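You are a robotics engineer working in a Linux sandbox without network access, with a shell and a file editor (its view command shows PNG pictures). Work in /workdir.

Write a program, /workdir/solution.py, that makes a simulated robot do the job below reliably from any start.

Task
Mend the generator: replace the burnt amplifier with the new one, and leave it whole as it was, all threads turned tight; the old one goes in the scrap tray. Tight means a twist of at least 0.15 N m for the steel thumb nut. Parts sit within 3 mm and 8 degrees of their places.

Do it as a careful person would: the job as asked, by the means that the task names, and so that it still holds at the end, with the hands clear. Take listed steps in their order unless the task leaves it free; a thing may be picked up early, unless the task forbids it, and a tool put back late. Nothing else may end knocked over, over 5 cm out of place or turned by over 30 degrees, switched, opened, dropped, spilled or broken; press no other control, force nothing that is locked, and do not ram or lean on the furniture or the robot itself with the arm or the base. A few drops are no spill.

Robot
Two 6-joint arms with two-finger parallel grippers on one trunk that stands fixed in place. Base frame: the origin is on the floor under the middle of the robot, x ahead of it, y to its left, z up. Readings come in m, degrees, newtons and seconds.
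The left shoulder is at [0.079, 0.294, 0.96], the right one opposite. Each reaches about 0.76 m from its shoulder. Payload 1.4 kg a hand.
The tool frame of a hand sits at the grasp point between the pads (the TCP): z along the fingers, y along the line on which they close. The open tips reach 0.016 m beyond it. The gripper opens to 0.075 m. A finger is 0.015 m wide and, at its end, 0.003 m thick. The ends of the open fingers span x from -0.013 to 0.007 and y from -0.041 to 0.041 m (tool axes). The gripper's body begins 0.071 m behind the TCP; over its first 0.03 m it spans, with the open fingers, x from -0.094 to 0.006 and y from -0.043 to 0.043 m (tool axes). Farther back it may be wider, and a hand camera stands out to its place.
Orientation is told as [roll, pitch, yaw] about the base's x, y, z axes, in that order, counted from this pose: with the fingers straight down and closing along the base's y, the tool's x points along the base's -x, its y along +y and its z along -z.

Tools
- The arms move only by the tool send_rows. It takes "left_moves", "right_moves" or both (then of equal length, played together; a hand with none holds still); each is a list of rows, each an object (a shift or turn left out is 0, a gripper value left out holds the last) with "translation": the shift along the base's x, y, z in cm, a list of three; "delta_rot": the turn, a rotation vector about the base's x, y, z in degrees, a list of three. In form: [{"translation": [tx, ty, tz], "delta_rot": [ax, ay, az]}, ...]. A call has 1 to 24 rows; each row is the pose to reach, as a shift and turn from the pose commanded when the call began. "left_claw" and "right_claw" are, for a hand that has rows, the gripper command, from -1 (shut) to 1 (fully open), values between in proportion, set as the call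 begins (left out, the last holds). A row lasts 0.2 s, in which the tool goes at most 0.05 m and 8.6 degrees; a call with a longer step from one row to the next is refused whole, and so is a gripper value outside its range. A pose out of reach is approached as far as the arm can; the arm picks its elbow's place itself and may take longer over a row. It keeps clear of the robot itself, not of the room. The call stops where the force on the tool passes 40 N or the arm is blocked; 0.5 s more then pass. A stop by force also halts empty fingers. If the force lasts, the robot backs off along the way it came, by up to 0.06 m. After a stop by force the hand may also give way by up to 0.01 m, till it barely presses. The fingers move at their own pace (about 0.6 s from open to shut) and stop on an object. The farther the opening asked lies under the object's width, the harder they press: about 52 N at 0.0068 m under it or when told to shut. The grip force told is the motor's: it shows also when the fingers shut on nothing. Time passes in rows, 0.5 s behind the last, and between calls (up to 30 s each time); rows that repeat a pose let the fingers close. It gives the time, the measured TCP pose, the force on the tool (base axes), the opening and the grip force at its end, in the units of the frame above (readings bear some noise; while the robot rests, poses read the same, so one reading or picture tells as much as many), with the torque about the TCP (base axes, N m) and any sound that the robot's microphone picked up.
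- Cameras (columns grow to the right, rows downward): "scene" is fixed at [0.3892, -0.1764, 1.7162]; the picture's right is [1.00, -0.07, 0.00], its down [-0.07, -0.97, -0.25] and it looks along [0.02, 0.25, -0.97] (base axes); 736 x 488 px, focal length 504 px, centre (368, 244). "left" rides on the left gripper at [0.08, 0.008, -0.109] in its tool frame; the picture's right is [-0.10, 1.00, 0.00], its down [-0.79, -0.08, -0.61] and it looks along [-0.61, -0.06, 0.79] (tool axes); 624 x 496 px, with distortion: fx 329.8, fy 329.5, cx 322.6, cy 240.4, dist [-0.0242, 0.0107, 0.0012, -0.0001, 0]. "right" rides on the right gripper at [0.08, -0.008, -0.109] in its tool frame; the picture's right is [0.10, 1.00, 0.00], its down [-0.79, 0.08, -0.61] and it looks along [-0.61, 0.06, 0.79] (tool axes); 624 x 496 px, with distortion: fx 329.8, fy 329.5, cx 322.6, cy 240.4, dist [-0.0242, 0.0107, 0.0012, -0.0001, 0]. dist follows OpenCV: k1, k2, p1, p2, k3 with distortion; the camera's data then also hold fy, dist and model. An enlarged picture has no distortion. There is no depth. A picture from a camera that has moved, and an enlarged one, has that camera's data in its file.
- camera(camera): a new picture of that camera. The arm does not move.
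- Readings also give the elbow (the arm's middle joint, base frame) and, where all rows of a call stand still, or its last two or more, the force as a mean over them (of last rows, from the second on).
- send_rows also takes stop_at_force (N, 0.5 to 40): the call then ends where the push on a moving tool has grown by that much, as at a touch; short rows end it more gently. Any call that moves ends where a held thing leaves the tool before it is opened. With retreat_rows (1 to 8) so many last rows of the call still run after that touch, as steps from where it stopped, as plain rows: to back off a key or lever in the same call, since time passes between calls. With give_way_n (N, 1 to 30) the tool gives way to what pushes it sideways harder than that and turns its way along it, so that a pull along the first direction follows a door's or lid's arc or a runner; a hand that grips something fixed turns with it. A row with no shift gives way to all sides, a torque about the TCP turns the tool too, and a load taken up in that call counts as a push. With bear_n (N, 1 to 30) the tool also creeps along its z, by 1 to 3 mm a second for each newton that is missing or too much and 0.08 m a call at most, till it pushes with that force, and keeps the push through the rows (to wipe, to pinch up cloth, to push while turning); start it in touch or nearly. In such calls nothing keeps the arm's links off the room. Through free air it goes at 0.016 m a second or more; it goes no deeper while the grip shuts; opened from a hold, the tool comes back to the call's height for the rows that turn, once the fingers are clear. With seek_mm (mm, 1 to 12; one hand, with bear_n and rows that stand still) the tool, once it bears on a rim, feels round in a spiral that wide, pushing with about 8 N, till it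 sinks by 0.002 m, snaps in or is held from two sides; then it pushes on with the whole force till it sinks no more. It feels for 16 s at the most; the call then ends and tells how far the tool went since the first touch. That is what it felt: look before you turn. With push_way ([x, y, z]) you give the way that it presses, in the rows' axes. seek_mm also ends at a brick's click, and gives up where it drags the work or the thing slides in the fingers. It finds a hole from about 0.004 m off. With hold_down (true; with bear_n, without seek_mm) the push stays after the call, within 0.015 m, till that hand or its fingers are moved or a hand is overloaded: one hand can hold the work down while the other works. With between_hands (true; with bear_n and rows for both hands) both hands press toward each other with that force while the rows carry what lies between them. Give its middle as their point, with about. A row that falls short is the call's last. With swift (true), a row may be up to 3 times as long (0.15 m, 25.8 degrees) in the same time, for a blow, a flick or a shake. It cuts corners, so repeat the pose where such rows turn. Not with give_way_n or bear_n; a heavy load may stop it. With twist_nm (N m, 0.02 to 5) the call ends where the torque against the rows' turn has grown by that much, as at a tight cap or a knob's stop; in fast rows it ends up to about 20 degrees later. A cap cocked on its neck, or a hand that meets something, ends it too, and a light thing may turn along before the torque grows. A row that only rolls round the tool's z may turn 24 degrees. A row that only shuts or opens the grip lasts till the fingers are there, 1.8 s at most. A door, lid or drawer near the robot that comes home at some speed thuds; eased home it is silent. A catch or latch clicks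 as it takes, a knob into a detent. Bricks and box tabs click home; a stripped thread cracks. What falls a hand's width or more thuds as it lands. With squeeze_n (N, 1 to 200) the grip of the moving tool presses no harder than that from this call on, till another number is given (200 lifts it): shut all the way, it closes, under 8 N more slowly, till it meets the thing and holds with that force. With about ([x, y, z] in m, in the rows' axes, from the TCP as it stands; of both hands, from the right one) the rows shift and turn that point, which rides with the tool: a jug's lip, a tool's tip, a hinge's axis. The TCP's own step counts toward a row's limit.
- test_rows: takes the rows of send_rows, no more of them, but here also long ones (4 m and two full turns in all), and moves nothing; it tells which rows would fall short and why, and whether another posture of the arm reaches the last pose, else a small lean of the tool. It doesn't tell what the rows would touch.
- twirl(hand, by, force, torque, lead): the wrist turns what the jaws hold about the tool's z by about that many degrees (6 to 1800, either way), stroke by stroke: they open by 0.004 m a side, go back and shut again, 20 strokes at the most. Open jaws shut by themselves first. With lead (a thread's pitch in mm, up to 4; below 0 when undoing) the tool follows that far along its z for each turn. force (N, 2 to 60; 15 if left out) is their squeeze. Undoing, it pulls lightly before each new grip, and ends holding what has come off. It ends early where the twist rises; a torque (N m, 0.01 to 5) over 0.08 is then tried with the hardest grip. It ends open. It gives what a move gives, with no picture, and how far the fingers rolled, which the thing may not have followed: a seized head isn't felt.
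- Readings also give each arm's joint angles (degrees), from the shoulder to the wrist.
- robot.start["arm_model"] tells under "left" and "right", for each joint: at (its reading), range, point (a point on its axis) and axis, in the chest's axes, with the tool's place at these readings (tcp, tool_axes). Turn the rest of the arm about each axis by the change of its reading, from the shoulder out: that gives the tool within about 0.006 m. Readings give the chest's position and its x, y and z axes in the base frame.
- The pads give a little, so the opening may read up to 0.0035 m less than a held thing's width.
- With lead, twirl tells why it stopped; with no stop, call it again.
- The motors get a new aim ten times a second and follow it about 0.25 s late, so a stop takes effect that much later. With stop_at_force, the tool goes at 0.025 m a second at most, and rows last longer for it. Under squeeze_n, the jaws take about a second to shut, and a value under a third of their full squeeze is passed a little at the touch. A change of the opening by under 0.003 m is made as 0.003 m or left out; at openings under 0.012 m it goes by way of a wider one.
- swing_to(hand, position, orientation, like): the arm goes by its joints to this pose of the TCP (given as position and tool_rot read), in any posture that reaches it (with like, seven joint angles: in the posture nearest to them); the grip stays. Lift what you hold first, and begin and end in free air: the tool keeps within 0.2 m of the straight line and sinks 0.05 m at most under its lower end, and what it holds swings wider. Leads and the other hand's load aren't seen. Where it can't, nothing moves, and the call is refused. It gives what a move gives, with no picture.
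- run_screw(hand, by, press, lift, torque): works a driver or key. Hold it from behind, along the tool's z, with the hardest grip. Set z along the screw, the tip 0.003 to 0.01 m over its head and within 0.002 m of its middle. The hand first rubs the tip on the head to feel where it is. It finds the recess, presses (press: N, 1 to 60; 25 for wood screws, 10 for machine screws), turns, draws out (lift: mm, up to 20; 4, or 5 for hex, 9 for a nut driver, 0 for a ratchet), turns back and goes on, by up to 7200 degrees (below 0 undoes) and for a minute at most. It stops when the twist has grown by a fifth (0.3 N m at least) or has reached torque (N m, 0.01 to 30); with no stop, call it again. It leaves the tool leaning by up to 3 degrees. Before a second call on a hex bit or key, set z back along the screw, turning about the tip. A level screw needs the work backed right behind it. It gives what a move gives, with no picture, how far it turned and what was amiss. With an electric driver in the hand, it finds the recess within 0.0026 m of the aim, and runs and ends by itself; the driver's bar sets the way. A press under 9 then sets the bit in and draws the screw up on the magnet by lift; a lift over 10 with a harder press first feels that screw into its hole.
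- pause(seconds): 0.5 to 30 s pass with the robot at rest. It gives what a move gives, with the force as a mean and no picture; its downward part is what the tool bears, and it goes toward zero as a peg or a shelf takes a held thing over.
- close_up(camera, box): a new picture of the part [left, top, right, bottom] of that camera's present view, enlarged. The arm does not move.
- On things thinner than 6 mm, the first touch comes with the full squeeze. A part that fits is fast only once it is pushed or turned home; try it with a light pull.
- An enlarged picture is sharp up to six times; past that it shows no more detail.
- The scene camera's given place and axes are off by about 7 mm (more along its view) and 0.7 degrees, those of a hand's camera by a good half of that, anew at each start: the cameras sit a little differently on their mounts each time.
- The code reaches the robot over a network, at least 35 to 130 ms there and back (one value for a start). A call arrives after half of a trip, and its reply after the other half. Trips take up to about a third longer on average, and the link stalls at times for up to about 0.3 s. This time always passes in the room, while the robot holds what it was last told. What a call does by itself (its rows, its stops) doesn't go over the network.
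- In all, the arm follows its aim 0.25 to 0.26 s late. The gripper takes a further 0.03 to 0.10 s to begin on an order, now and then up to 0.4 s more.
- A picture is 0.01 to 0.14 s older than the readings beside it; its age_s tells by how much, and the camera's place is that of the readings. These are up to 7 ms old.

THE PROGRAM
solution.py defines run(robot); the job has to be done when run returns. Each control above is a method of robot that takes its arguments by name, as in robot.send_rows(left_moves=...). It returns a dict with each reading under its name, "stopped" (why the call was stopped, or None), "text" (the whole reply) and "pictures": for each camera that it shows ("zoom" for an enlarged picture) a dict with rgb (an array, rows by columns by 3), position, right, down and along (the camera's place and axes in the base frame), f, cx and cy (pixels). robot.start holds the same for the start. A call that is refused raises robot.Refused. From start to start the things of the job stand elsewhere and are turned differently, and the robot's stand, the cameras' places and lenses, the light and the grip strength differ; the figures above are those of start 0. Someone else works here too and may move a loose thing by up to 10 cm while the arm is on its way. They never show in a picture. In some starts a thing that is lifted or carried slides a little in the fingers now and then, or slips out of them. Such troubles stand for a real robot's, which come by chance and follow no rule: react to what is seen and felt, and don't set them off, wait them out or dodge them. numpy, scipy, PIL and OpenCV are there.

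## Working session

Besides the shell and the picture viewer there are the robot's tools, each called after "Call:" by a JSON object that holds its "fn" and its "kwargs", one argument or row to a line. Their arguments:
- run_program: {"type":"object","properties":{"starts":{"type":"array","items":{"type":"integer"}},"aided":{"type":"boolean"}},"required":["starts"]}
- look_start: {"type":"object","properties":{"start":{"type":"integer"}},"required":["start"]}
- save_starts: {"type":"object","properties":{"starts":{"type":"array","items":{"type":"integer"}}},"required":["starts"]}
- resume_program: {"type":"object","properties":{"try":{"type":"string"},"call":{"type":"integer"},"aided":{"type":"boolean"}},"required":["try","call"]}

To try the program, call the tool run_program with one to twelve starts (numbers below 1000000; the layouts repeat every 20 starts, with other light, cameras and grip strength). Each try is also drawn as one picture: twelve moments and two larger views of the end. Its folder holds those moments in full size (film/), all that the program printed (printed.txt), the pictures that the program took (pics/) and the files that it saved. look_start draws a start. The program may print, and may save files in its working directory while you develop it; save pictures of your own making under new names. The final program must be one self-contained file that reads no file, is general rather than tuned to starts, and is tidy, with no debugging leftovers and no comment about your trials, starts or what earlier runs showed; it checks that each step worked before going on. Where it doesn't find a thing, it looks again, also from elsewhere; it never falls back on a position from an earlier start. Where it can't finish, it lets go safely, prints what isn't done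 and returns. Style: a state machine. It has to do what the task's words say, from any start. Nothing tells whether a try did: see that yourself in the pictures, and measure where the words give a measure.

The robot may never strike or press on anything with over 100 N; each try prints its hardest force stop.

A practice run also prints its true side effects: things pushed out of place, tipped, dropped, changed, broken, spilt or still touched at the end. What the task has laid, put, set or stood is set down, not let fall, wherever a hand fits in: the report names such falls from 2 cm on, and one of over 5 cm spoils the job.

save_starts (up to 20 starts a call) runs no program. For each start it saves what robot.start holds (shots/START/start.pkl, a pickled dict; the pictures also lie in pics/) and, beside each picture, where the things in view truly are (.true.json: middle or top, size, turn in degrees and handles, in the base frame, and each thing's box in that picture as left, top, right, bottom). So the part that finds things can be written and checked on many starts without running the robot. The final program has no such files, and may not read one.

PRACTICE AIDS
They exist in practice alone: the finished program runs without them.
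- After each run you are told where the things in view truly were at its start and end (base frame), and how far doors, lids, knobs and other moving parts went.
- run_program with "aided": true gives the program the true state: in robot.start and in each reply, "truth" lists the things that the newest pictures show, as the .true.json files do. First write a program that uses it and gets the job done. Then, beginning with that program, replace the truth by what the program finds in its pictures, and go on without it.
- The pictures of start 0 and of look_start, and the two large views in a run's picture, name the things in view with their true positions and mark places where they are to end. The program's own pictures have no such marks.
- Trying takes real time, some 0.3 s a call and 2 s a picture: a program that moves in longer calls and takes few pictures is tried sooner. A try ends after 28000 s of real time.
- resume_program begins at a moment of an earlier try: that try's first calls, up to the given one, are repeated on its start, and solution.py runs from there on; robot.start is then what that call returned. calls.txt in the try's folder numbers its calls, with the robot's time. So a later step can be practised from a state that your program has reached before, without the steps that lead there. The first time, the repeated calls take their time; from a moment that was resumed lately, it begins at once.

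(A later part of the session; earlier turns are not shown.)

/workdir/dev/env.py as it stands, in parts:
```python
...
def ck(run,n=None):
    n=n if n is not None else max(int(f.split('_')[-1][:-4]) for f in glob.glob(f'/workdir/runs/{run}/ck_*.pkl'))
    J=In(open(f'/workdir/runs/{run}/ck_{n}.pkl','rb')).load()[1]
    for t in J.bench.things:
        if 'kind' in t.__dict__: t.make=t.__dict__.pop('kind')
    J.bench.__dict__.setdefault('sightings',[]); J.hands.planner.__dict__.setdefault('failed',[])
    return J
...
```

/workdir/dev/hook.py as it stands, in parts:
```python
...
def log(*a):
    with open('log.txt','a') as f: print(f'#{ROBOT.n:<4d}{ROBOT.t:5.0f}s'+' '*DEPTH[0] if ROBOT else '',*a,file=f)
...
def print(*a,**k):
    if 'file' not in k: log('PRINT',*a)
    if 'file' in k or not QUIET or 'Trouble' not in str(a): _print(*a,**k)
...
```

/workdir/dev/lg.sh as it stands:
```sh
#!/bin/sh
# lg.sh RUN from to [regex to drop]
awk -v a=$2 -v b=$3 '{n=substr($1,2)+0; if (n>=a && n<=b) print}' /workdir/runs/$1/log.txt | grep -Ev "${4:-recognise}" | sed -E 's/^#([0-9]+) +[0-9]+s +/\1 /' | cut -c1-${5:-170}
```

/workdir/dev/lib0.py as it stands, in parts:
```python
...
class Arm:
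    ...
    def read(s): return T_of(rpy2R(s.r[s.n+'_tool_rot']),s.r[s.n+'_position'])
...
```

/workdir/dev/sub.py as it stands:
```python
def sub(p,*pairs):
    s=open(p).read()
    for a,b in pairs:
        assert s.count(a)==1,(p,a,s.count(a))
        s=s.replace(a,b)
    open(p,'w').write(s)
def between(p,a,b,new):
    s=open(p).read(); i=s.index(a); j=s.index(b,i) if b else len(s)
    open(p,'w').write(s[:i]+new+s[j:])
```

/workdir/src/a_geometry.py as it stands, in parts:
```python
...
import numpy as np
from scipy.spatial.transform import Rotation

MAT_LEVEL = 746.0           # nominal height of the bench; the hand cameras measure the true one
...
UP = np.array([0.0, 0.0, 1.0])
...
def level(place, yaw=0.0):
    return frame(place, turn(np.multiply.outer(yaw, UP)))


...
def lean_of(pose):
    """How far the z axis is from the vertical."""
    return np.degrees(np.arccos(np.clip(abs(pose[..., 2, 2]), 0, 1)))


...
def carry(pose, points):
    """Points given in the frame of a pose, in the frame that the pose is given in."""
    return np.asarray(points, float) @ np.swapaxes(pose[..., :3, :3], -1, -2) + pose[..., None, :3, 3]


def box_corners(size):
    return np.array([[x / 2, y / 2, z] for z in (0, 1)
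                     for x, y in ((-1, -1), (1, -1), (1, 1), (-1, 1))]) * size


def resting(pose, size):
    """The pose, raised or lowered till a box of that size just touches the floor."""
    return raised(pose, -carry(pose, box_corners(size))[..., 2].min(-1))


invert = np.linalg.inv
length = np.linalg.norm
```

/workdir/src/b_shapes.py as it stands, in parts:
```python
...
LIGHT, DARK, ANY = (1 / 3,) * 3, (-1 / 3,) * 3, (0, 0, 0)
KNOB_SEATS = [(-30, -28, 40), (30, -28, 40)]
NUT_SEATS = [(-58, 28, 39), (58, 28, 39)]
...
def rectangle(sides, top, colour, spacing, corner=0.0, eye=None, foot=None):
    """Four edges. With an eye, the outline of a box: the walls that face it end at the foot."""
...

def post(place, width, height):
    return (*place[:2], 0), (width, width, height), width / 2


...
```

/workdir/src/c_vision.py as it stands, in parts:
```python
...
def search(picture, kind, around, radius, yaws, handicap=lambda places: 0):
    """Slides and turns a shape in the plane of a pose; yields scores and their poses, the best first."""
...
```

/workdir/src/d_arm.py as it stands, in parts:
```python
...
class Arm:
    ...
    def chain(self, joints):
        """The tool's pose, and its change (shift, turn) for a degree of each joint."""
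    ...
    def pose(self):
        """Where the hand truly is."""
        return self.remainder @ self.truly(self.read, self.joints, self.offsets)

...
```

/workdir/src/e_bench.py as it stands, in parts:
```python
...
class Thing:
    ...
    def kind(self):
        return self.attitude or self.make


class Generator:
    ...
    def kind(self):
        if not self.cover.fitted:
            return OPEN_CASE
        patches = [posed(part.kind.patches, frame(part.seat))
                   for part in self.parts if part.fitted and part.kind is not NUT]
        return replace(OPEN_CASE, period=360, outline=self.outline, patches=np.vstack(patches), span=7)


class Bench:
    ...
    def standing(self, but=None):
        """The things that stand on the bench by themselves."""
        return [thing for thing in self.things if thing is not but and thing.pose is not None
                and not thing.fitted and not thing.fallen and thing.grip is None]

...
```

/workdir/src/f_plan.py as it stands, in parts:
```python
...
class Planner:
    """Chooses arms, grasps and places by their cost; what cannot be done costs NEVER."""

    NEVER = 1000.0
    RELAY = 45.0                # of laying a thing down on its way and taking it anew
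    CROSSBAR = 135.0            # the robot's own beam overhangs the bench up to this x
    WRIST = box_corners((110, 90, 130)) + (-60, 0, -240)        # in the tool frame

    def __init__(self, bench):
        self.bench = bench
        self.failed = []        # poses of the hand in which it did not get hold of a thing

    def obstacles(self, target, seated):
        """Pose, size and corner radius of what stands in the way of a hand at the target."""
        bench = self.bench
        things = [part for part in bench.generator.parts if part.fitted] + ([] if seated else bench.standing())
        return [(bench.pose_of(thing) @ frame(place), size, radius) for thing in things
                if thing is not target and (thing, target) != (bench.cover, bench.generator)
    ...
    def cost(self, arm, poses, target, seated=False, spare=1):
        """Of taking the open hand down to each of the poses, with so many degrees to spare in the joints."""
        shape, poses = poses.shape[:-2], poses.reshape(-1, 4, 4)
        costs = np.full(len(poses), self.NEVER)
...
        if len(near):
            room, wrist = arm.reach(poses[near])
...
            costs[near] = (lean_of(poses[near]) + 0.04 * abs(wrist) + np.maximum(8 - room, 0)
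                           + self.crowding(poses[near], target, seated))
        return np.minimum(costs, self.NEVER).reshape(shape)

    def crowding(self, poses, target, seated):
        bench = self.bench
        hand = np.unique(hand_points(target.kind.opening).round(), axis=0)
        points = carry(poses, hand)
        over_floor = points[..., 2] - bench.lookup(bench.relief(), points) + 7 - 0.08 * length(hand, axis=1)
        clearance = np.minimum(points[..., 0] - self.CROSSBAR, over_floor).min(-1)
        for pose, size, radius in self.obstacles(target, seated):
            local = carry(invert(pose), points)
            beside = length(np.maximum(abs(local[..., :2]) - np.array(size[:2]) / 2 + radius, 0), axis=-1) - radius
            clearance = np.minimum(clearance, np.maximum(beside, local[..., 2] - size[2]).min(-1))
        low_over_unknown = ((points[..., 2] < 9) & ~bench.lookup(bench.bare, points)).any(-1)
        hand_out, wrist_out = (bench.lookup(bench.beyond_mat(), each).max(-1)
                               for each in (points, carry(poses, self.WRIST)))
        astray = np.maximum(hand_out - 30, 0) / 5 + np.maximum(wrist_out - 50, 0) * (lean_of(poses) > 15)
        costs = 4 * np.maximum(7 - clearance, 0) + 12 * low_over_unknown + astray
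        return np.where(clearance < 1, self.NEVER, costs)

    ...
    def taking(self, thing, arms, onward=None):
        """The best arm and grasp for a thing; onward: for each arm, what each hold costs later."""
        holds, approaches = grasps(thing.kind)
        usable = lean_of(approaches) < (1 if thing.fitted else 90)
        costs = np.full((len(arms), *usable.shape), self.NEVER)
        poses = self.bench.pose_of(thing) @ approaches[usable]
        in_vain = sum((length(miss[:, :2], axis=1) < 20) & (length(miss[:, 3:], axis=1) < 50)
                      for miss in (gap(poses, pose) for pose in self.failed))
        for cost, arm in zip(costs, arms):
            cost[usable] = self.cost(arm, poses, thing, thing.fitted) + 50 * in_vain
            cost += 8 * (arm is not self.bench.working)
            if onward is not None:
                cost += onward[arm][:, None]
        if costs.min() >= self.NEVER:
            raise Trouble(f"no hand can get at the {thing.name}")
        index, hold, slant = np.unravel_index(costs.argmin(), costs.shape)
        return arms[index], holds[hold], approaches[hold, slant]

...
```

View /workdir/runs/057_start167/film.png

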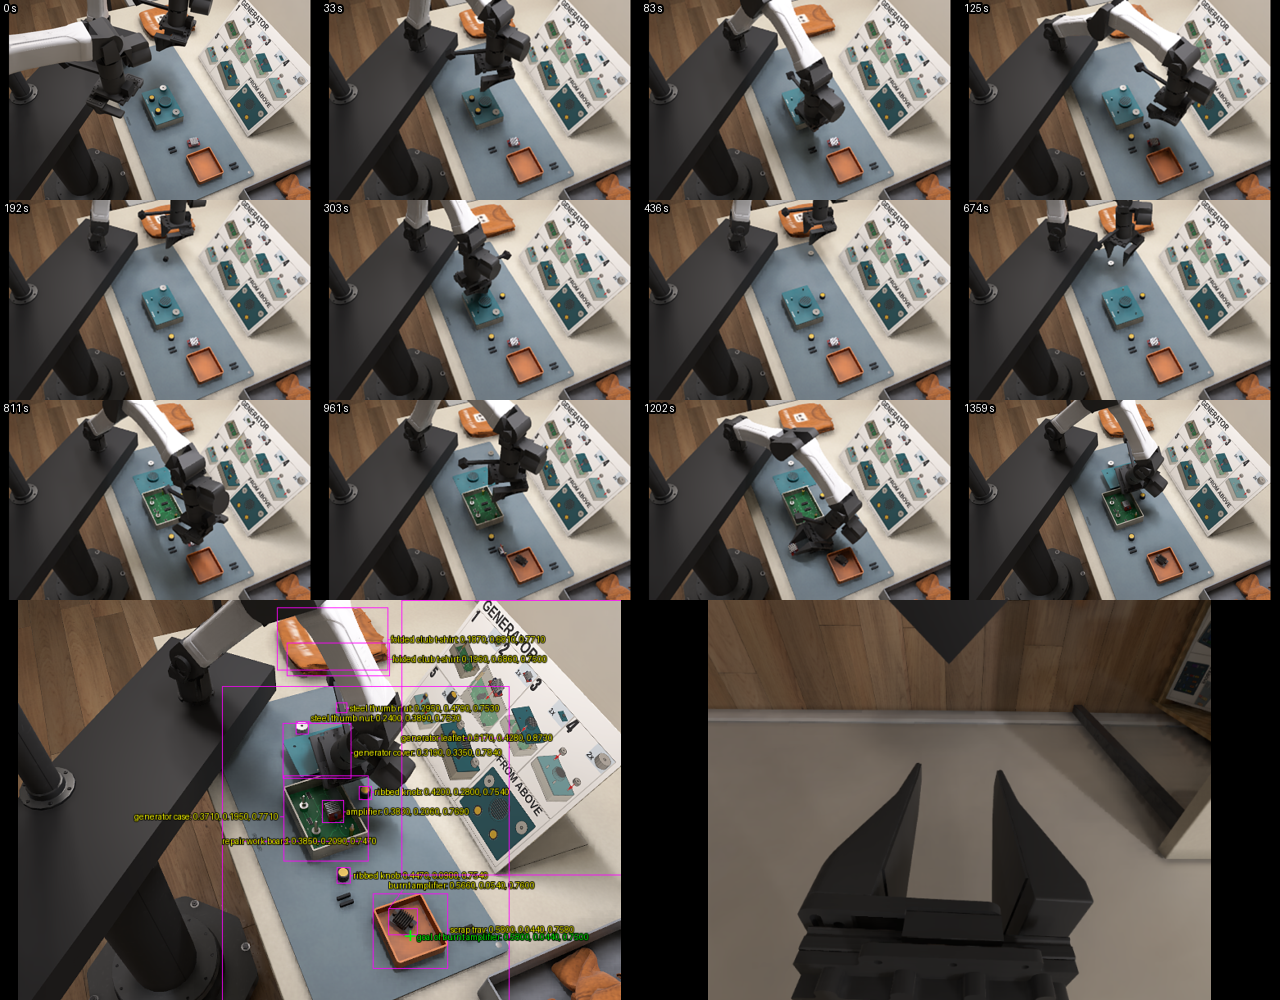

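```bash
cd /workdir && cat > dev/t1.py <<'EOF'
exec(open('/workdir/dev/env.py').read())
for run,n in (('057_start167',551),('057_start161',266),('050_start129',None)):
    if n is None:
        import re
        L=open(f'/workdir/runs/{run}/log.txt').read(); n=int(re.search(r'#(\d+) .*in the way',L)[1])
    J=ck(run,n); b=J.bench; arm=[a for a in b.arms if a.held][0]; t=arm.held; Gi=invert(b.generator.pose)
    H=Gi@arm.pose
    print(run,arm.side,t.name,'hand',H[:3,3],'lean',lean_of(H),'axes',(H[:3,:3].T*10).round()/10,'thing',(Gi@arm.pose@t.grip)[:3,3],'F',arm.force,arm.joints)
    T=invert(arm.pose)
    for name,pts in [('case rim',carry(b.generator.pose,rectangle((150,104),36,ANY,8)[:,:3])),('studs',carry(b.generator.pose,[(*s[:2],53) for s in KNOB_SEATS+NUT_SEATS]))]+[(o.name,carry(o.pose,[(0,0,o.kind.size[2])])) for o in b.standing() if o.kind.size[0]<50]:
        P=carry(T,pts); P=P[(abs(P[:,1])<75)&(abs(P[:,0])<150)&(P[:,2]<0)]
        if len(P): print('  ',name,P[np.argsort(np.hypot(P[:,0],P[:,1]))][:6].round().astype(int).tolist())
    print('   pivots in tool', [carry(T,[p])[0].round().tolist() for p in []])
EOF
python3 dev/t1.py
```

```text
057_start167 left cover hand [-142.    62.    51.3] lean 34.02393160094425 axes [[-0.8  0.   0.6]
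 [ 0.   1.  -0. ]
 [-0.6 -0.  -0.8]] thing [-137.9   61.4   28.8] F [ 1.8 -0.3 19.7] [  9.3  44.  104.1  59.9 109.5 -34.3]
   case rim [[-64, -13, -25], [-64, -20, -25], [-68, -9, -27], [-65, -28, -24], [-65, -35, -24], [-74, -9, -31]]
   studs [[-69, -34, -48]]
   volume knob [[-115, 35, -36]]
   pivots in tool []
057_start161 left burnt amplifier hand [-222.2   45.7   38.4] lean 45.423004911856914 axes [[-0.6  0.4  0.7]
 [ 0.5  0.9 -0. ]
 [-0.6  0.4 -0.7]] thing [-231.9   51.7   14.8] F [-1.3 -0.5 14.6] [ 28.3  43.3 123.6  51.5 119.4 -37.4]
   case rim [[-102, 47, -101], [-105, 41, -104], [-99, 54, -99], [-107, 35, -107], [-96, 60, -96], [-110, 28, -109]]
   studs [[-93, 70, -118], [-131, 37, -155]]
   pitch knob [[-97, -4, -67]]
   volume knob [[-53, -3, -22]]
   new amplifier [[-72, 61, -50]]
   pivots in tool []
050_start129 right cover hand [-157.    45.5   33.9] lean 31.447458842950894 axes [[-0.9  0.   0.5]
 [ 0.   1.  -0. ]
 [-0.5 -0.  -0.9]] thing [-164.1   33.3   11.4] F [0.5 0.3 5.5] [52.3 72.  46.9 56.4 57.9 99.6]
   case rim [[-69, 3, -45], [-69, -4, -45], [-69, -12, -44], [-69, -19, -44], [-72, 7, -47], [-69, -27, -44]]
   studs [[-75, -18, -68], [-99, -73, -82]]
   pitch knob [[-142, 47, -67]]
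   pivots in tool []
```

```bash
cd /workdir && python3 - <<'EOF'
import cv2,glob,numpy as np
ims=[cv2.imread(sorted(glob.glob(f'runs/{r}/film/*.png'))[-1]) for r in ('057_start167','057_start161')]
print([i.shape for i in ims])
h,w=ims[0].shape[:2]
cv2.imwrite('view/m.png',np.hstack([cv2.resize(i[:int(h*.7),int(w*.2):int(w*.85)],None,fx=2,fy=2,interpolation=cv2.INTER_CUBIC) for i in ims]))
EOF
```

```text
[(400, 640, 3), (400, 640, 3)]
```

View /workdir/view/m.png

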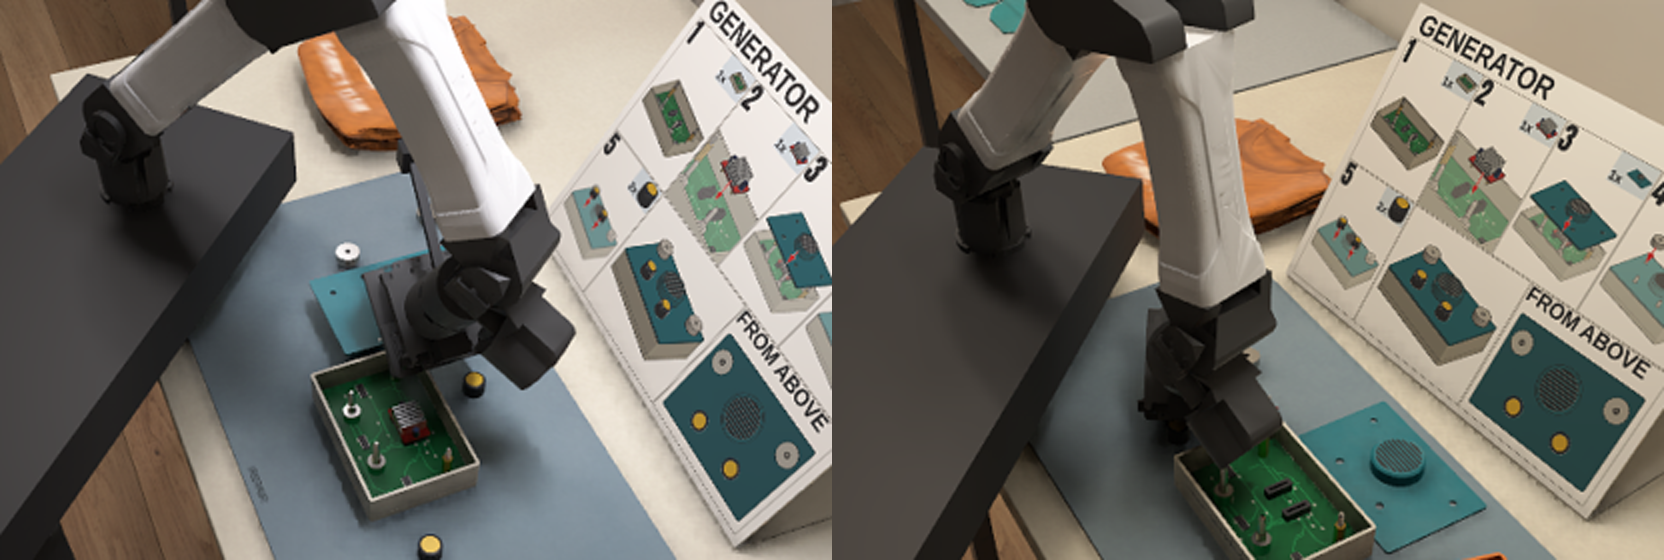

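```bash
cd /workdir && dev/lg.sh 057_start165 180 420 'recognise' 170 | head -70
```

```text
181 DROP right nut G[109 -29 111]y126l4
181 PRINT Trouble in 'undo the nuts': injected.
181 ===== UNDO_NUTS
182 free right nut fallen True fitted False G[109 -28   0]y126l0
182 rescue right nut
182 seek right nut
186 SPOT right nut 160 True 90 [93.  23.4  0.9] l0 TRUTH [([118, 4, 7], 148, 0), ([95, 28, 13], 37, 90)]
186 take right nut .
186 PRINT Trouble in 'undo the nuts': no hand can get at the right nut.
186 ===== UNDO_NUTS
186 rescue right nut
186 seek right nut
198 SPOT right nut 160 False  TRUTH [([118, 4, 7], 148, 0), ([95, 28, 13], 37, 90)]
209 SPOT right nut 160 False  TRUTH [([118, 4, 7], 148, 0), ([95, 28, 13], 37, 90)]
220 SPOT right nut 160 False  TRUTH [([118, 4, 7], 148, 0), ([95, 28, 13], 37, 90)]
230 SPOT right nut 400 False  TRUTH [([118, 4, 7], 148, 0), ([95, 28, 13], 37, 90)]
241 SPOT right nut 400 False  TRUTH [([118, 4, 7], 148, 0), ([95, 28, 13], 37, 90)]
251 SPOT right nut 400 False  TRUTH [([118, 4, 7], 148, 0), ([95, 28, 13], 37, 90)]
260 SPOT right nut 400 True 180 [213.5 -31.6  12.1] l43 TRUTH [([118, 4, 7], 148, 0), ([95, 28, 13], 37, 90)]
264 SPOT right nut 160 True 90 [94.8 23.4  0. ] l0 TRUTH [([118, 4, 7], 148, 0), ([95, 28, 13], 37, 90)]
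272 SPOT right nut 160 False  TRUTH [([118, 4, 7], 148, 0), ([95, 28, 13], 37, 90)]
282 SPOT right nut 160 False  TRUTH [([118, 4, 7], 148, 0), ([95, 28, 13], 37, 90)]
292 SPOT right nut 400 False  TRUTH [([118, 4, 7], 148, 0), ([95, 28, 13], 37, 90)]
302 SPOT right nut 400 False  TRUTH [([118, 4, 7], 148, 0), ([95, 28, 13], 37, 90)]
312 SPOT right nut 400 True 90 [93.2 22.9  1.6] l0 TRUTH [([118, 4, 7], 148, 0), ([95, 28, 13], 37, 90)]
321 SPOT right nut 160 False  TRUTH [([118, 4, 7], 148, 0), ([95, 28, 13], 37, 90)]
331 SPOT right nut 160 False  TRUTH [([118, 4, 7], 148, 0), ([95, 28, 13], 37, 90)]
342 SPOT right nut 160 False  TRUTH [([118, 4, 7], 148, 0), ([95, 28, 13], 37, 90)]
353 SPOT right nut 400 False  TRUTH [([118, 4, 7], 148, 0), ([95, 28, 13], 37, 90)]
365 SPOT right nut 400 False  TRUTH [([118, 4, 7], 148, 0), ([95, 28, 13], 37, 90)]
376 SPOT right nut 400 False  TRUTH [([118, 4, 7], 148, 0), ([95, 28, 13], 37, 90)]
388 SPOT right nut 400 True 90 [99.7 15.2  1.4] l3 TRUTH [([118, 4, 7], 148, 0), ([95, 28, 13], 37, 90)]
399 SPOT right nut 160 False  TRUTH [([118, 4, 7], 148, 0), ([95, 28, 13], 37, 90)]
410 SPOT right nut 160 False  TRUTH [([118, 4, 7], 148, 0), ([95, 28, 13], 37, 90)]
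```

```bash
cd /workdir && cp -r src old/src_057 && python3 - <<'EOF'
exec(open('dev/sub.py').read())
sub('src/a_geometry.py',
('''from scipy.spatial.transform import Rotation
''','''from scipy.spatial import ConvexHull
from scipy.spatial.transform import Rotation
'''),
('''def resting(pose, size):''','''def outside(solid, points):
    """About how far points lie outside the convex hull of some corners."""
    planes = np.unique(ConvexHull(solid).equations.round(3), axis=0)
    return (points @ planes[:, :3].T + planes[:, 3]).max(-1)


def resting(pose, size):'''))
sub('src/b_shapes.py',
('''def post(place, width, height):''','''def crest(size):
    """Points across the top of a box."""
    count = max(size[:2]) // 20
    return np.outer(np.arange(-count, count + 1) / (2 * count + 1), (*size[:2], 0)) + size[2] * UP


def post(place, width, height):'''))
sub('src/f_plan.py',
('''    WRIST = box_corners((110, 90, 130)) + (-60, 0, -240)        # in the tool frame
''','''    WRIST = box_corners((110, 90, 130)) + (-60, 0, -240)        # in the tool frame
    ROLL_AXIS = (-44, 0, 0)
    MOTOR = box_corners((96, 68, 70)) + (-48, 0, -200)          # from that axis, before the last joint
'''),
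('''        self.failed = []        # poses of the hand in which it did not get hold of a thing
''','''        self.failed = []        # poses of the hand in which it did not get to take or lay a thing
'''),
('''            costs[near] = (lean_of(poses[near]) + 0.04 * abs(wrist) + np.maximum(8 - room, 0)
                           + self.crowding(poses[near], target, seated))
''','''            in_vain = sum((length(miss[:, :2], axis=1) < 30) & (length(miss[:, 3:], axis=1) < 50)
                          for miss in (gap(poses[near], pose) for pose in self.failed))
            costs[near] = (lean_of(poses[near]) + 0.04 * abs(wrist) + np.maximum(8 - room, 0) + 50 * in_vain
                           + self.crowding(poses[near], wrist, target, seated))
'''),
('''    def crowding(self, poses, target, seated):
        bench = self.bench
''','''    def crowding(self, poses, wrist, target, seated):
        bench, obstacles = self.bench, self.obstacles(target, seated)
'''),
('''        for pose, size, radius in self.obstacles(target, seated):
''','''        for pose, size, radius in obstacles:
'''),
('''        low_over_unknown =''','''        if obstacles:
            crests = np.vstack([carry(pose, crest(size)) for pose, size, _ in obstacles])
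            for link, solid in ((poses, hand_wedge(target.kind.opening)),
                                (poses @ level(self.ROLL_AXIS, SIGN * wrist), self.MOTOR)):
                clearance = np.minimum(clearance, outside(solid, carry(invert(link), crests)).min(-1) - 2)
        low_over_unknown ='''),
('''        in_vain = sum((length(miss[:, :2], axis=1) < 20) & (length(miss[:, 3:], axis=1) < 50)
                      for miss in (gap(poses, pose) for pose in self.failed))
''',''),
('''thing, thing.fitted) + 50 * in_vain''','''thing, thing.fitted)'''))
sub('src/b_shapes.py',
('''def crest(size):''','''def hand_wedge(opening):
    """Corners of a hull round the roots of the fingers and the gripper's body (tool frame)."""
    return np.array([(x, s * y, z) for s in (-1, 1) for z, xs, y in (
        (-12, (7, -35), opening / 2 + 7), (-53, (7, -76), opening / 2 + 25), (-71, (8, -95), 58), (-105, (8, -95), 58))
        for x in xs])


def crest(size):'''))
EOF
cat > dev/t1.py <<'EOF'
exec(open('/workdir/dev/env.py').read())
for run,n in (('057_start167',551),('057_start161',266)):
    J=ck(run,n); b=J.bench; arm=[a for a in b.arms if a.held][0]
    j=arm.joints.copy(); T=arm.chain(j)[0]; j0=j.copy(); j0[5]=0; T0=arm.chain(j0)[0]
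    print(j[5],gap(invert(T)@T0,np.eye(4)))
for a in b.arms:
    j=np.array([0,45,85,40,90,0.]); T=a.chain(j)[0]; print(a.side,T[:3,:3].round(1),a.axes[5], carry(invert(a.tool),a.pivots[3:]),a.zero)
EOF
python3 dev/t1.py
```

```text
-34.3 [ -7.7 -24.8   0.   -0.   -0.  -34.3]
-37.4 [ -9.1 -26.7  -0.    0.    0.  -37.4]
left [[-1.   0.   0.2]
 [ 0.   1.   0. ]
 [-0.2  0.  -1. ]] [0. 0. 1.] [[ -43.9   -0.6 -240.3]
 [ -82.8   -7.5 -166.3]
 [ -44.     0.1 -131.1]] [ 11.1   6.4 100.7  73.7  89.5  11. ]
right [[-1.   0.   0.2]
 [ 0.   1.  -0. ]
 [-0.2  0.  -1. ]] [ 0.  0. -1.] [[ -44.2   -0.3 -240.3]
 [ -71.5   28.3 -166.3]
 [ -44.     0.  -130.9]] [46.1 21.  82.1 76.1 90.3 46. ]
```

```bash
cd /workdir && ls && wc -l src/*.py && cat src/f_plan.py
```

```text
__pycache__
dev
old
pics
runs
shots
solution.py
src
start0
view
   134 src/a_geometry.py
   327 src/b_shapes.py
   189 src/c_vision.py
   262 src/d_arm.py
   396 src/e_bench.py
   190 src/f_plan.py
   369 src/g_hands.py
   159 src/h_job.py
  2026 total
# ---------------------------------------------------------------------------------- planning

def grasps(kind):
    """Poses of the hand, in a thing's frame, in which it holds the thing; and for each of them
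    those from which it can shut on it, which may also lean a little sideways."""
    yaw, pitch = np.array(list(product(kind.yaws, range(-42, 43, 7))), float).T
    roll = np.array((0, -7, 7, -14, 14) if len(kind.yaws) <= 4 else (0,), float)
    lift = lambda angle, half: np.outer(half * abs(np.sin(np.radians(angle))), UP)
    tips = hand_down(kind.hold - TIP * UP + lift(pitch, 6), yaw) @ frame(axes=turn(np.outer(pitch, (0, 1, 0))))
    slanting = frame(lift(roll, kind.width / 2)) @ tips[:, None] @ frame(axes=turn(np.outer(roll, (1, 0, 0))))
    return tips @ frame(-TIP * UP), slanting @ frame(-TIP * UP)


def tips_over(kind, holds):
    """Whether, from each hold, a hand that swings through the vertical turns a toppled thing towards standing."""
    return (holds[..., 0, 2] < -0.5) | (lean_of(holds) > 30) & (kind.tilt == 180)


class Planner:
    """Chooses arms, grasps and places by their cost; what cannot be done costs NEVER."""

    NEVER = 1000.0
    RELAY = 45.0                # of laying a thing down on its way and taking it anew
    CROSSBAR = 135.0            # the robot's own beam overhangs the bench up to this x
    WRIST = box_corners((110, 90, 130)) + (-60, 0, -240)        # in the tool frame
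    ROLL_AXIS = (-44, 0, 0)
    MOTOR = box_corners((96, 68, 70)) + (-48, 0, -200)          # from that axis, before the last joint

    def __init__(self, bench):
        self.bench = bench
        self.failed = []        # poses of the hand in which it did not get to take or lay a thing

    def obstacles(self, target, seated):
        """Pose, size and corner radius of what stands in the way of a hand at the target."""
        bench = self.bench
        things = [part for part in bench.generator.parts if part.fitted] + ([] if seated else bench.standing())
        return [(bench.pose_of(thing) @ frame(place), size, radius) for thing in things
                if thing is not target and (thing, target) != (bench.cover, bench.generator)
                for place, size, radius in thing.make.solids]

    def cost(self, arm, poses, target, seated=False, spare=1):
        """Of taking the open hand down to each of the poses, with so many degrees to spare in the joints."""
        shape, poses = poses.shape[:-2], poses.reshape(-1, 4, 4)
        costs = np.full(len(poses), self.NEVER)
        near = np.flatnonzero(length(poses[:, :2, 3] - arm.foot, axis=1) < 523 - 3 * spare + 5 * lean_of(poses))
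        if len(near):
            room, wrist = arm.reach(poses[near])
            near, room, wrist = near[room > spare], room[room > spare], wrist[room > spare]
            in_vain = sum((length(miss[:, :2], axis=1) < 30) & (length(miss[:, 3:], axis=1) < 50)
                          for miss in (gap(poses[near], pose) for pose in self.failed))
            costs[near] = (lean_of(poses[near]) + 0.04 * abs(wrist) + np.maximum(8 - room, 0) + 50 * in_vain
                           + self.crowding(poses[near], wrist, target, seated))
        return np.minimum(costs, self.NEVER).reshape(shape)

    def crowding(self, poses, wrist, target, seated):
        bench, obstacles = self.bench, self.obstacles(target, seated)
        hand = np.unique(hand_points(target.kind.opening).round(), axis=0)
        points = carry(poses, hand)
        over_floor = points[..., 2] - bench.lookup(bench.relief(), points) + 7 - 0.08 * length(hand, axis=1)
        clearance = np.minimum(points[..., 0] - self.CROSSBAR, over_floor).min(-1)
        for pose, size, radius in obstacles:
            local = carry(invert(pose), points)
            beside = length(np.maximum(abs(local[..., :2]) - np.array(size[:2]) / 2 + radius, 0), axis=-1) - radius
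            clearance = np.minimum(clearance, np.maximum(beside, local[..., 2] - size[2]).min(-1))
        if obstacles:
            crests = np.vstack([carry(pose, crest(size)) for pose, size, _ in obstacles])
            for link, solid in ((poses, hand_wedge(target.kind.opening)),
                                (poses @ level(self.ROLL_AXIS, SIGN * wrist), self.MOTOR)):
                clearance = np.minimum(clearance, outside(solid, carry(invert(link), crests)).min(-1) - 2)
        low_over_unknown = ((points[..., 2] < 9) & ~bench.lookup(bench.bare, points)).any(-1)
        hand_out, wrist_out = (bench.lookup(bench.beyond_mat(), each).max(-1)
                               for each in (points, carry(poses, self.WRIST)))
        astray = np.maximum(hand_out - 30, 0) / 5 + np.maximum(wrist_out - 50, 0) * (lean_of(poses) > 15)
        costs = 4 * np.maximum(7 - clearance, 0) + 12 * low_over_unknown + astray
        return np.where(clearance < 1, self.NEVER, costs)

    def setting(self, arm, thing, holds, goals, seated):
        """Cost of setting a thing at each of the goals (poses, penalties) with each hold."""
        costs = np.full((len(holds), len(goals[0])), self.NEVER)
        usable = lean_of(holds) < (6 if seated else 90)
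        costs[usable] = self.cost(arm, goals[0] @ holds[usable, None], thing, seated) + goals[1]
        return costs

    def taking(self, thing, arms, onward=None):
        """The best arm and grasp for a thing; onward: for each arm, what each hold costs later."""
        holds, approaches = grasps(thing.kind)
        usable = lean_of(approaches) < (1 if thing.fitted else 90)
        costs = np.full((len(arms), *usable.shape), self.NEVER)
        poses = self.bench.pose_of(thing) @ approaches[usable]
        for cost, arm in zip(costs, arms):
            cost[usable] = self.cost(arm, poses, thing, thing.fitted)
            cost += 8 * (arm is not self.bench.working)
            if onward is not None:
                cost += onward[arm][:, None]
        if costs.min() >= self.NEVER:
            raise Trouble(f"no hand can get at the {thing.name}")
        index, hold, slant = np.unravel_index(costs.argmin(), costs.shape)
        return arms[index], holds[hold], approaches[hold, slant]

    def elbow_room(self, thing, poses, keep_free=()):
        """How much bare mat a thing would have all round it at each of the poses."""
        bench = self.bench
        free = bench.bare.copy()
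        for pose, size in [*keep_free, *((other.pose, other.kind.size) for other in bench.standing(but=thing))]:
            free &= ~bench.footprint(pose, size)
        points = (grid(5, 0.1) * thing.kind.size).reshape(-1, 3)
        return bench.lookup(bench.depth_in(free), carry(poses, points)).min(-1)

    def free_spots(self, thing, margin, yaws, keep_free=()):
        """Poses on the bare mat where a thing has that margin all round."""
        bench = self.bench
        every = np.s_[::2, ::2] if thing.kind.size[0] > 100 else np.s_[::4, ::4]
        places = bench.cells[every][bench.bare[every]]
        spots = level(places[:, None], yaw_of(bench.generator.pose) + np.array(yaws)).reshape(-1, 4, 4)
        return spots[self.elbow_room(thing, spots, keep_free) > margin]

    def parking(self, arm, thing, grasp, onward=()):
        """Where to lay a thing that the arm holds in that grasp: close by, with room round it, and well
        inside the mat if it can roll. onward: ways to take it up again, each an arm, a hold and its later cost."""
        bench, keep_free = self.bench, [(thing.pose, thing.kind.size)] * bool(thing.kind.tilt)
        if thing is not bench.cover and bench.cover.fitted:
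            with suppress(Trouble):
                keep_free.append((self.parking(arm, bench.cover, hand_down(COVER.hold)), np.add(COVER.size, 24)))
        least, ample = (5, 18) if thing is bench.cover else (9, 28)
        spots = self.free_spots(thing, least, range(0, 360, 30), keep_free)
        costs = self.cost(arm, spots @ grasp, thing, spare=4)
        spots, costs = spots[costs < self.NEVER], costs[costs < self.NEVER]
        if not len(spots):
            raise Trouble(f"there is no room for the {thing.name}")
        costs += sum(length(spots[:, :2, 3] - pose[:2, 3], axis=1) for pose in (bench.generator.pose, arm.pose)) / 20
        costs += 2 * np.maximum(ample - self.elbow_room(thing, spots, keep_free), 0)
        if not thing.make.period:
            costs += np.maximum(100 - bench.lookup(bench.depth_in(bench.beyond_mat() == 0), spots[:, :3, 3]), 0) / 4
        if onward:
            costs += np.min([self.cost(taker, spots @ hold, thing, spare=4) + later
                             for taker, hold, later in onward], 0)
        return spots[costs.argmin()]

    def tipping(self, arm, thing):
        """Where and how to lay a toppled thing: nearly a quarter turn nearer to standing if it is held
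        so, and such that it can be taken for the next one."""
        kind, hold = thing.kind, invert(thing.grip)
        axis = np.cross(hold[:3, 2], -UP)
        for lean in (42, 35) if tips_over(kind, hold) else ():
            tipped = resting(frame(axes=turn(axis / length(axis) * (lean_of(hold) + lean))), kind.size)
            with suppress(Trouble):
                return self.parking(arm, thing, tipped @ hold, [(arm, hold, 0)] * (kind.tilt == 180)) @ tipped
        holds = grasps(kind)[0]
        holds = holds[tips_over(kind, holds) & (lean_of(holds) > 40)][:4]
        return self.parking(arm, thing, hold, [(arm, each, 0) for each in holds])

    def seats(self, thing):
        """The poses in which a part is at home; a knob is best put back as it was turned."""
        yaws = np.arange(0, 360, thing.kind.period or 30)
        turned = np.minimum(yaws, 360 - yaws) if thing.kind is KNOB else 0 * yaws
        return self.bench.seat_of(thing) @ level((0, 0, 0), yaws), np.minimum(turned, 30)

    def tray_places(self):
        """Poses for the burnt amplifier on the floor of the tray, and what speaks against each."""
        offsets = [(0, 0), (-12, 0), (12, 0), (0, -9), (0, 9)]
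        x, y, yaw, tilt = np.array([(*offset, yaw, tilt) for offset, yaw, tilt
                                    in product(offsets, range(0, 360, 30), (0, -11, 11, -22, 22))], float).T
        tipped = resting(frame(axes=turn(np.outer(tilt, (0, 1, 0)))), BURNT_AMPLIFIER.size)
        places = level(np.column_stack([x, y, 0 * x + TRAY_FLOOR]), yaw) @ tipped
        return on_mat(self.bench.tray.pose) @ places, abs(tilt) / 2 + np.hypot(x, y) / 2

    def stroke_range(self, arm, place):
        """The widest sweep of the hand's yaw about a point."""
        yaws = arm.bearing(place) + np.arange(-130, 131, 2.0)
        barred = np.flatnonzero(np.r_[True, arm.reach(hand_down(place, yaws))[0] < 1, True])
        widest = np.diff(barred).argmax()
        if barred[widest + 1] - barred[widest] < 30:
            raise Trouble("a nut is out of reach")
        return yaws[barred[widest]], yaws[barred[widest + 1] - 2]

    def workplace(self, arm):
        """The nearest pose of the generator at which the arm can turn both nuts freely."""
        generator = self.bench.generator
        spots = np.concatenate([[generator.pose], self.free_spots(generator, 6, [0])])
        away = length(spots[:, :2, 3] - generator.pose[:2, 3], axis=1)
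        ways = moved(generator.pose, np.multiply.outer((.25, .5, .75), gap(spots, generator.pose)))
        passable = (away == 0) | (away < 180) & (self.elbow_room(generator, ways).min(0) > 0)
        spots, away = spots[passable], away[passable]
        places = carry(spots, np.add(NUT_SEATS, NUT.hold))[:, :, None]
        room = arm.reach(hand_down(places, arm.bearing(places) + (-70, 0, 70)))[0].min((1, 2))
        if room[0] > 8:
            return generator.pose
        return spots[np.argmin(away + 20 * np.maximum(16 - room, 0))]
```

```bash
cd /workdir && diff -r old/src_057 src
```

```text
diff -r old/src_057/a_geometry.py src/a_geometry.py
18a19
> from scipy.spatial import ConvexHull
116a118,123
> 
> 
> def outside(solid, points):
>     """About how far points lie outside the convex hull of some corners."""
>     planes = np.unique(ConvexHull(solid).equations.round(3), axis=0)
>     return (points @ planes[:, :3].T + planes[:, 3]).max(-1)
diff -r old/src_057/b_shapes.py src/b_shapes.py
198a199,211
> def hand_wedge(opening):
>     """Corners of a hull round the roots of the fingers and the gripper's body (tool frame)."""
>     return np.array([(x, s * y, z) for s in (-1, 1) for z, xs, y in (
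>         (-12, (7, -35), opening / 2 + 7), (-53, (7, -76), opening / 2 + 25), (-71, (8, -95), 58), (-105, (8, -95), 58))
>         for x in xs])
> 
> 
> def crest(size):
>     """Points across the top of a box."""
>     count = max(size[:2]) // 20
>     return np.outer(np.arange(-count, count + 1) / (2 * count + 1), (*size[:2], 0)) + size[2] * UP
> 
> 
diff -r old/src_057/f_plan.py src/f_plan.py
25a26,27
>     ROLL_AXIS = (-44, 0, 0)
>     MOTOR = box_corners((96, 68, 70)) + (-48, 0, -200)          # from that axis, before the last joint
29c31
<         self.failed = []        # poses of the hand in which it did not get hold of a thing
---
>         self.failed = []        # poses of the hand in which it did not get to take or lay a thing
47,48c49,52
<             costs[near] = (lean_of(poses[near]) + 0.04 * abs(wrist) + np.maximum(8 - room, 0)
<                            + self.crowding(poses[near], target, seated))
---
>             in_vain = sum((length(miss[:, :2], axis=1) < 30) & (length(miss[:, 3:], axis=1) < 50)
>                           for miss in (gap(poses[near], pose) for pose in self.failed))
>             costs[near] = (lean_of(poses[near]) + 0.04 * abs(wrist) + np.maximum(8 - room, 0) + 50 * in_vain
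>                            + self.crowding(poses[near], wrist, target, seated))
51,52c55,56
<     def crowding(self, poses, target, seated):
<         bench = self.bench
---
>     def crowding(self, poses, wrist, target, seated):
>         bench, obstacles = self.bench, self.obstacles(target, seated)
57c61
<         for pose, size, radius in self.obstacles(target, seated):
---
>         for pose, size, radius in obstacles:
60a65,69
>         if obstacles:
>             crests = np.vstack([carry(pose, crest(size)) for pose, size, _ in obstacles])
>             for link, solid in ((poses, hand_wedge(target.kind.opening)),
>                                 (poses @ level(self.ROLL_AXIS, SIGN * wrist), self.MOTOR)):
>                 clearance = np.minimum(clearance, outside(solid, carry(invert(link), crests)).min(-1) - 2)
81,82d89
<         in_vain = sum((length(miss[:, :2], axis=1) < 20) & (length(miss[:, 3:], axis=1) < 50)
<                       for miss in (gap(poses, pose) for pose in self.failed))
84c91
<             cost[usable] = self.cost(arm, poses, thing, thing.fitted) + 50 * in_vain
---
>             cost[usable] = self.cost(arm, poses, thing, thing.fitted)
```

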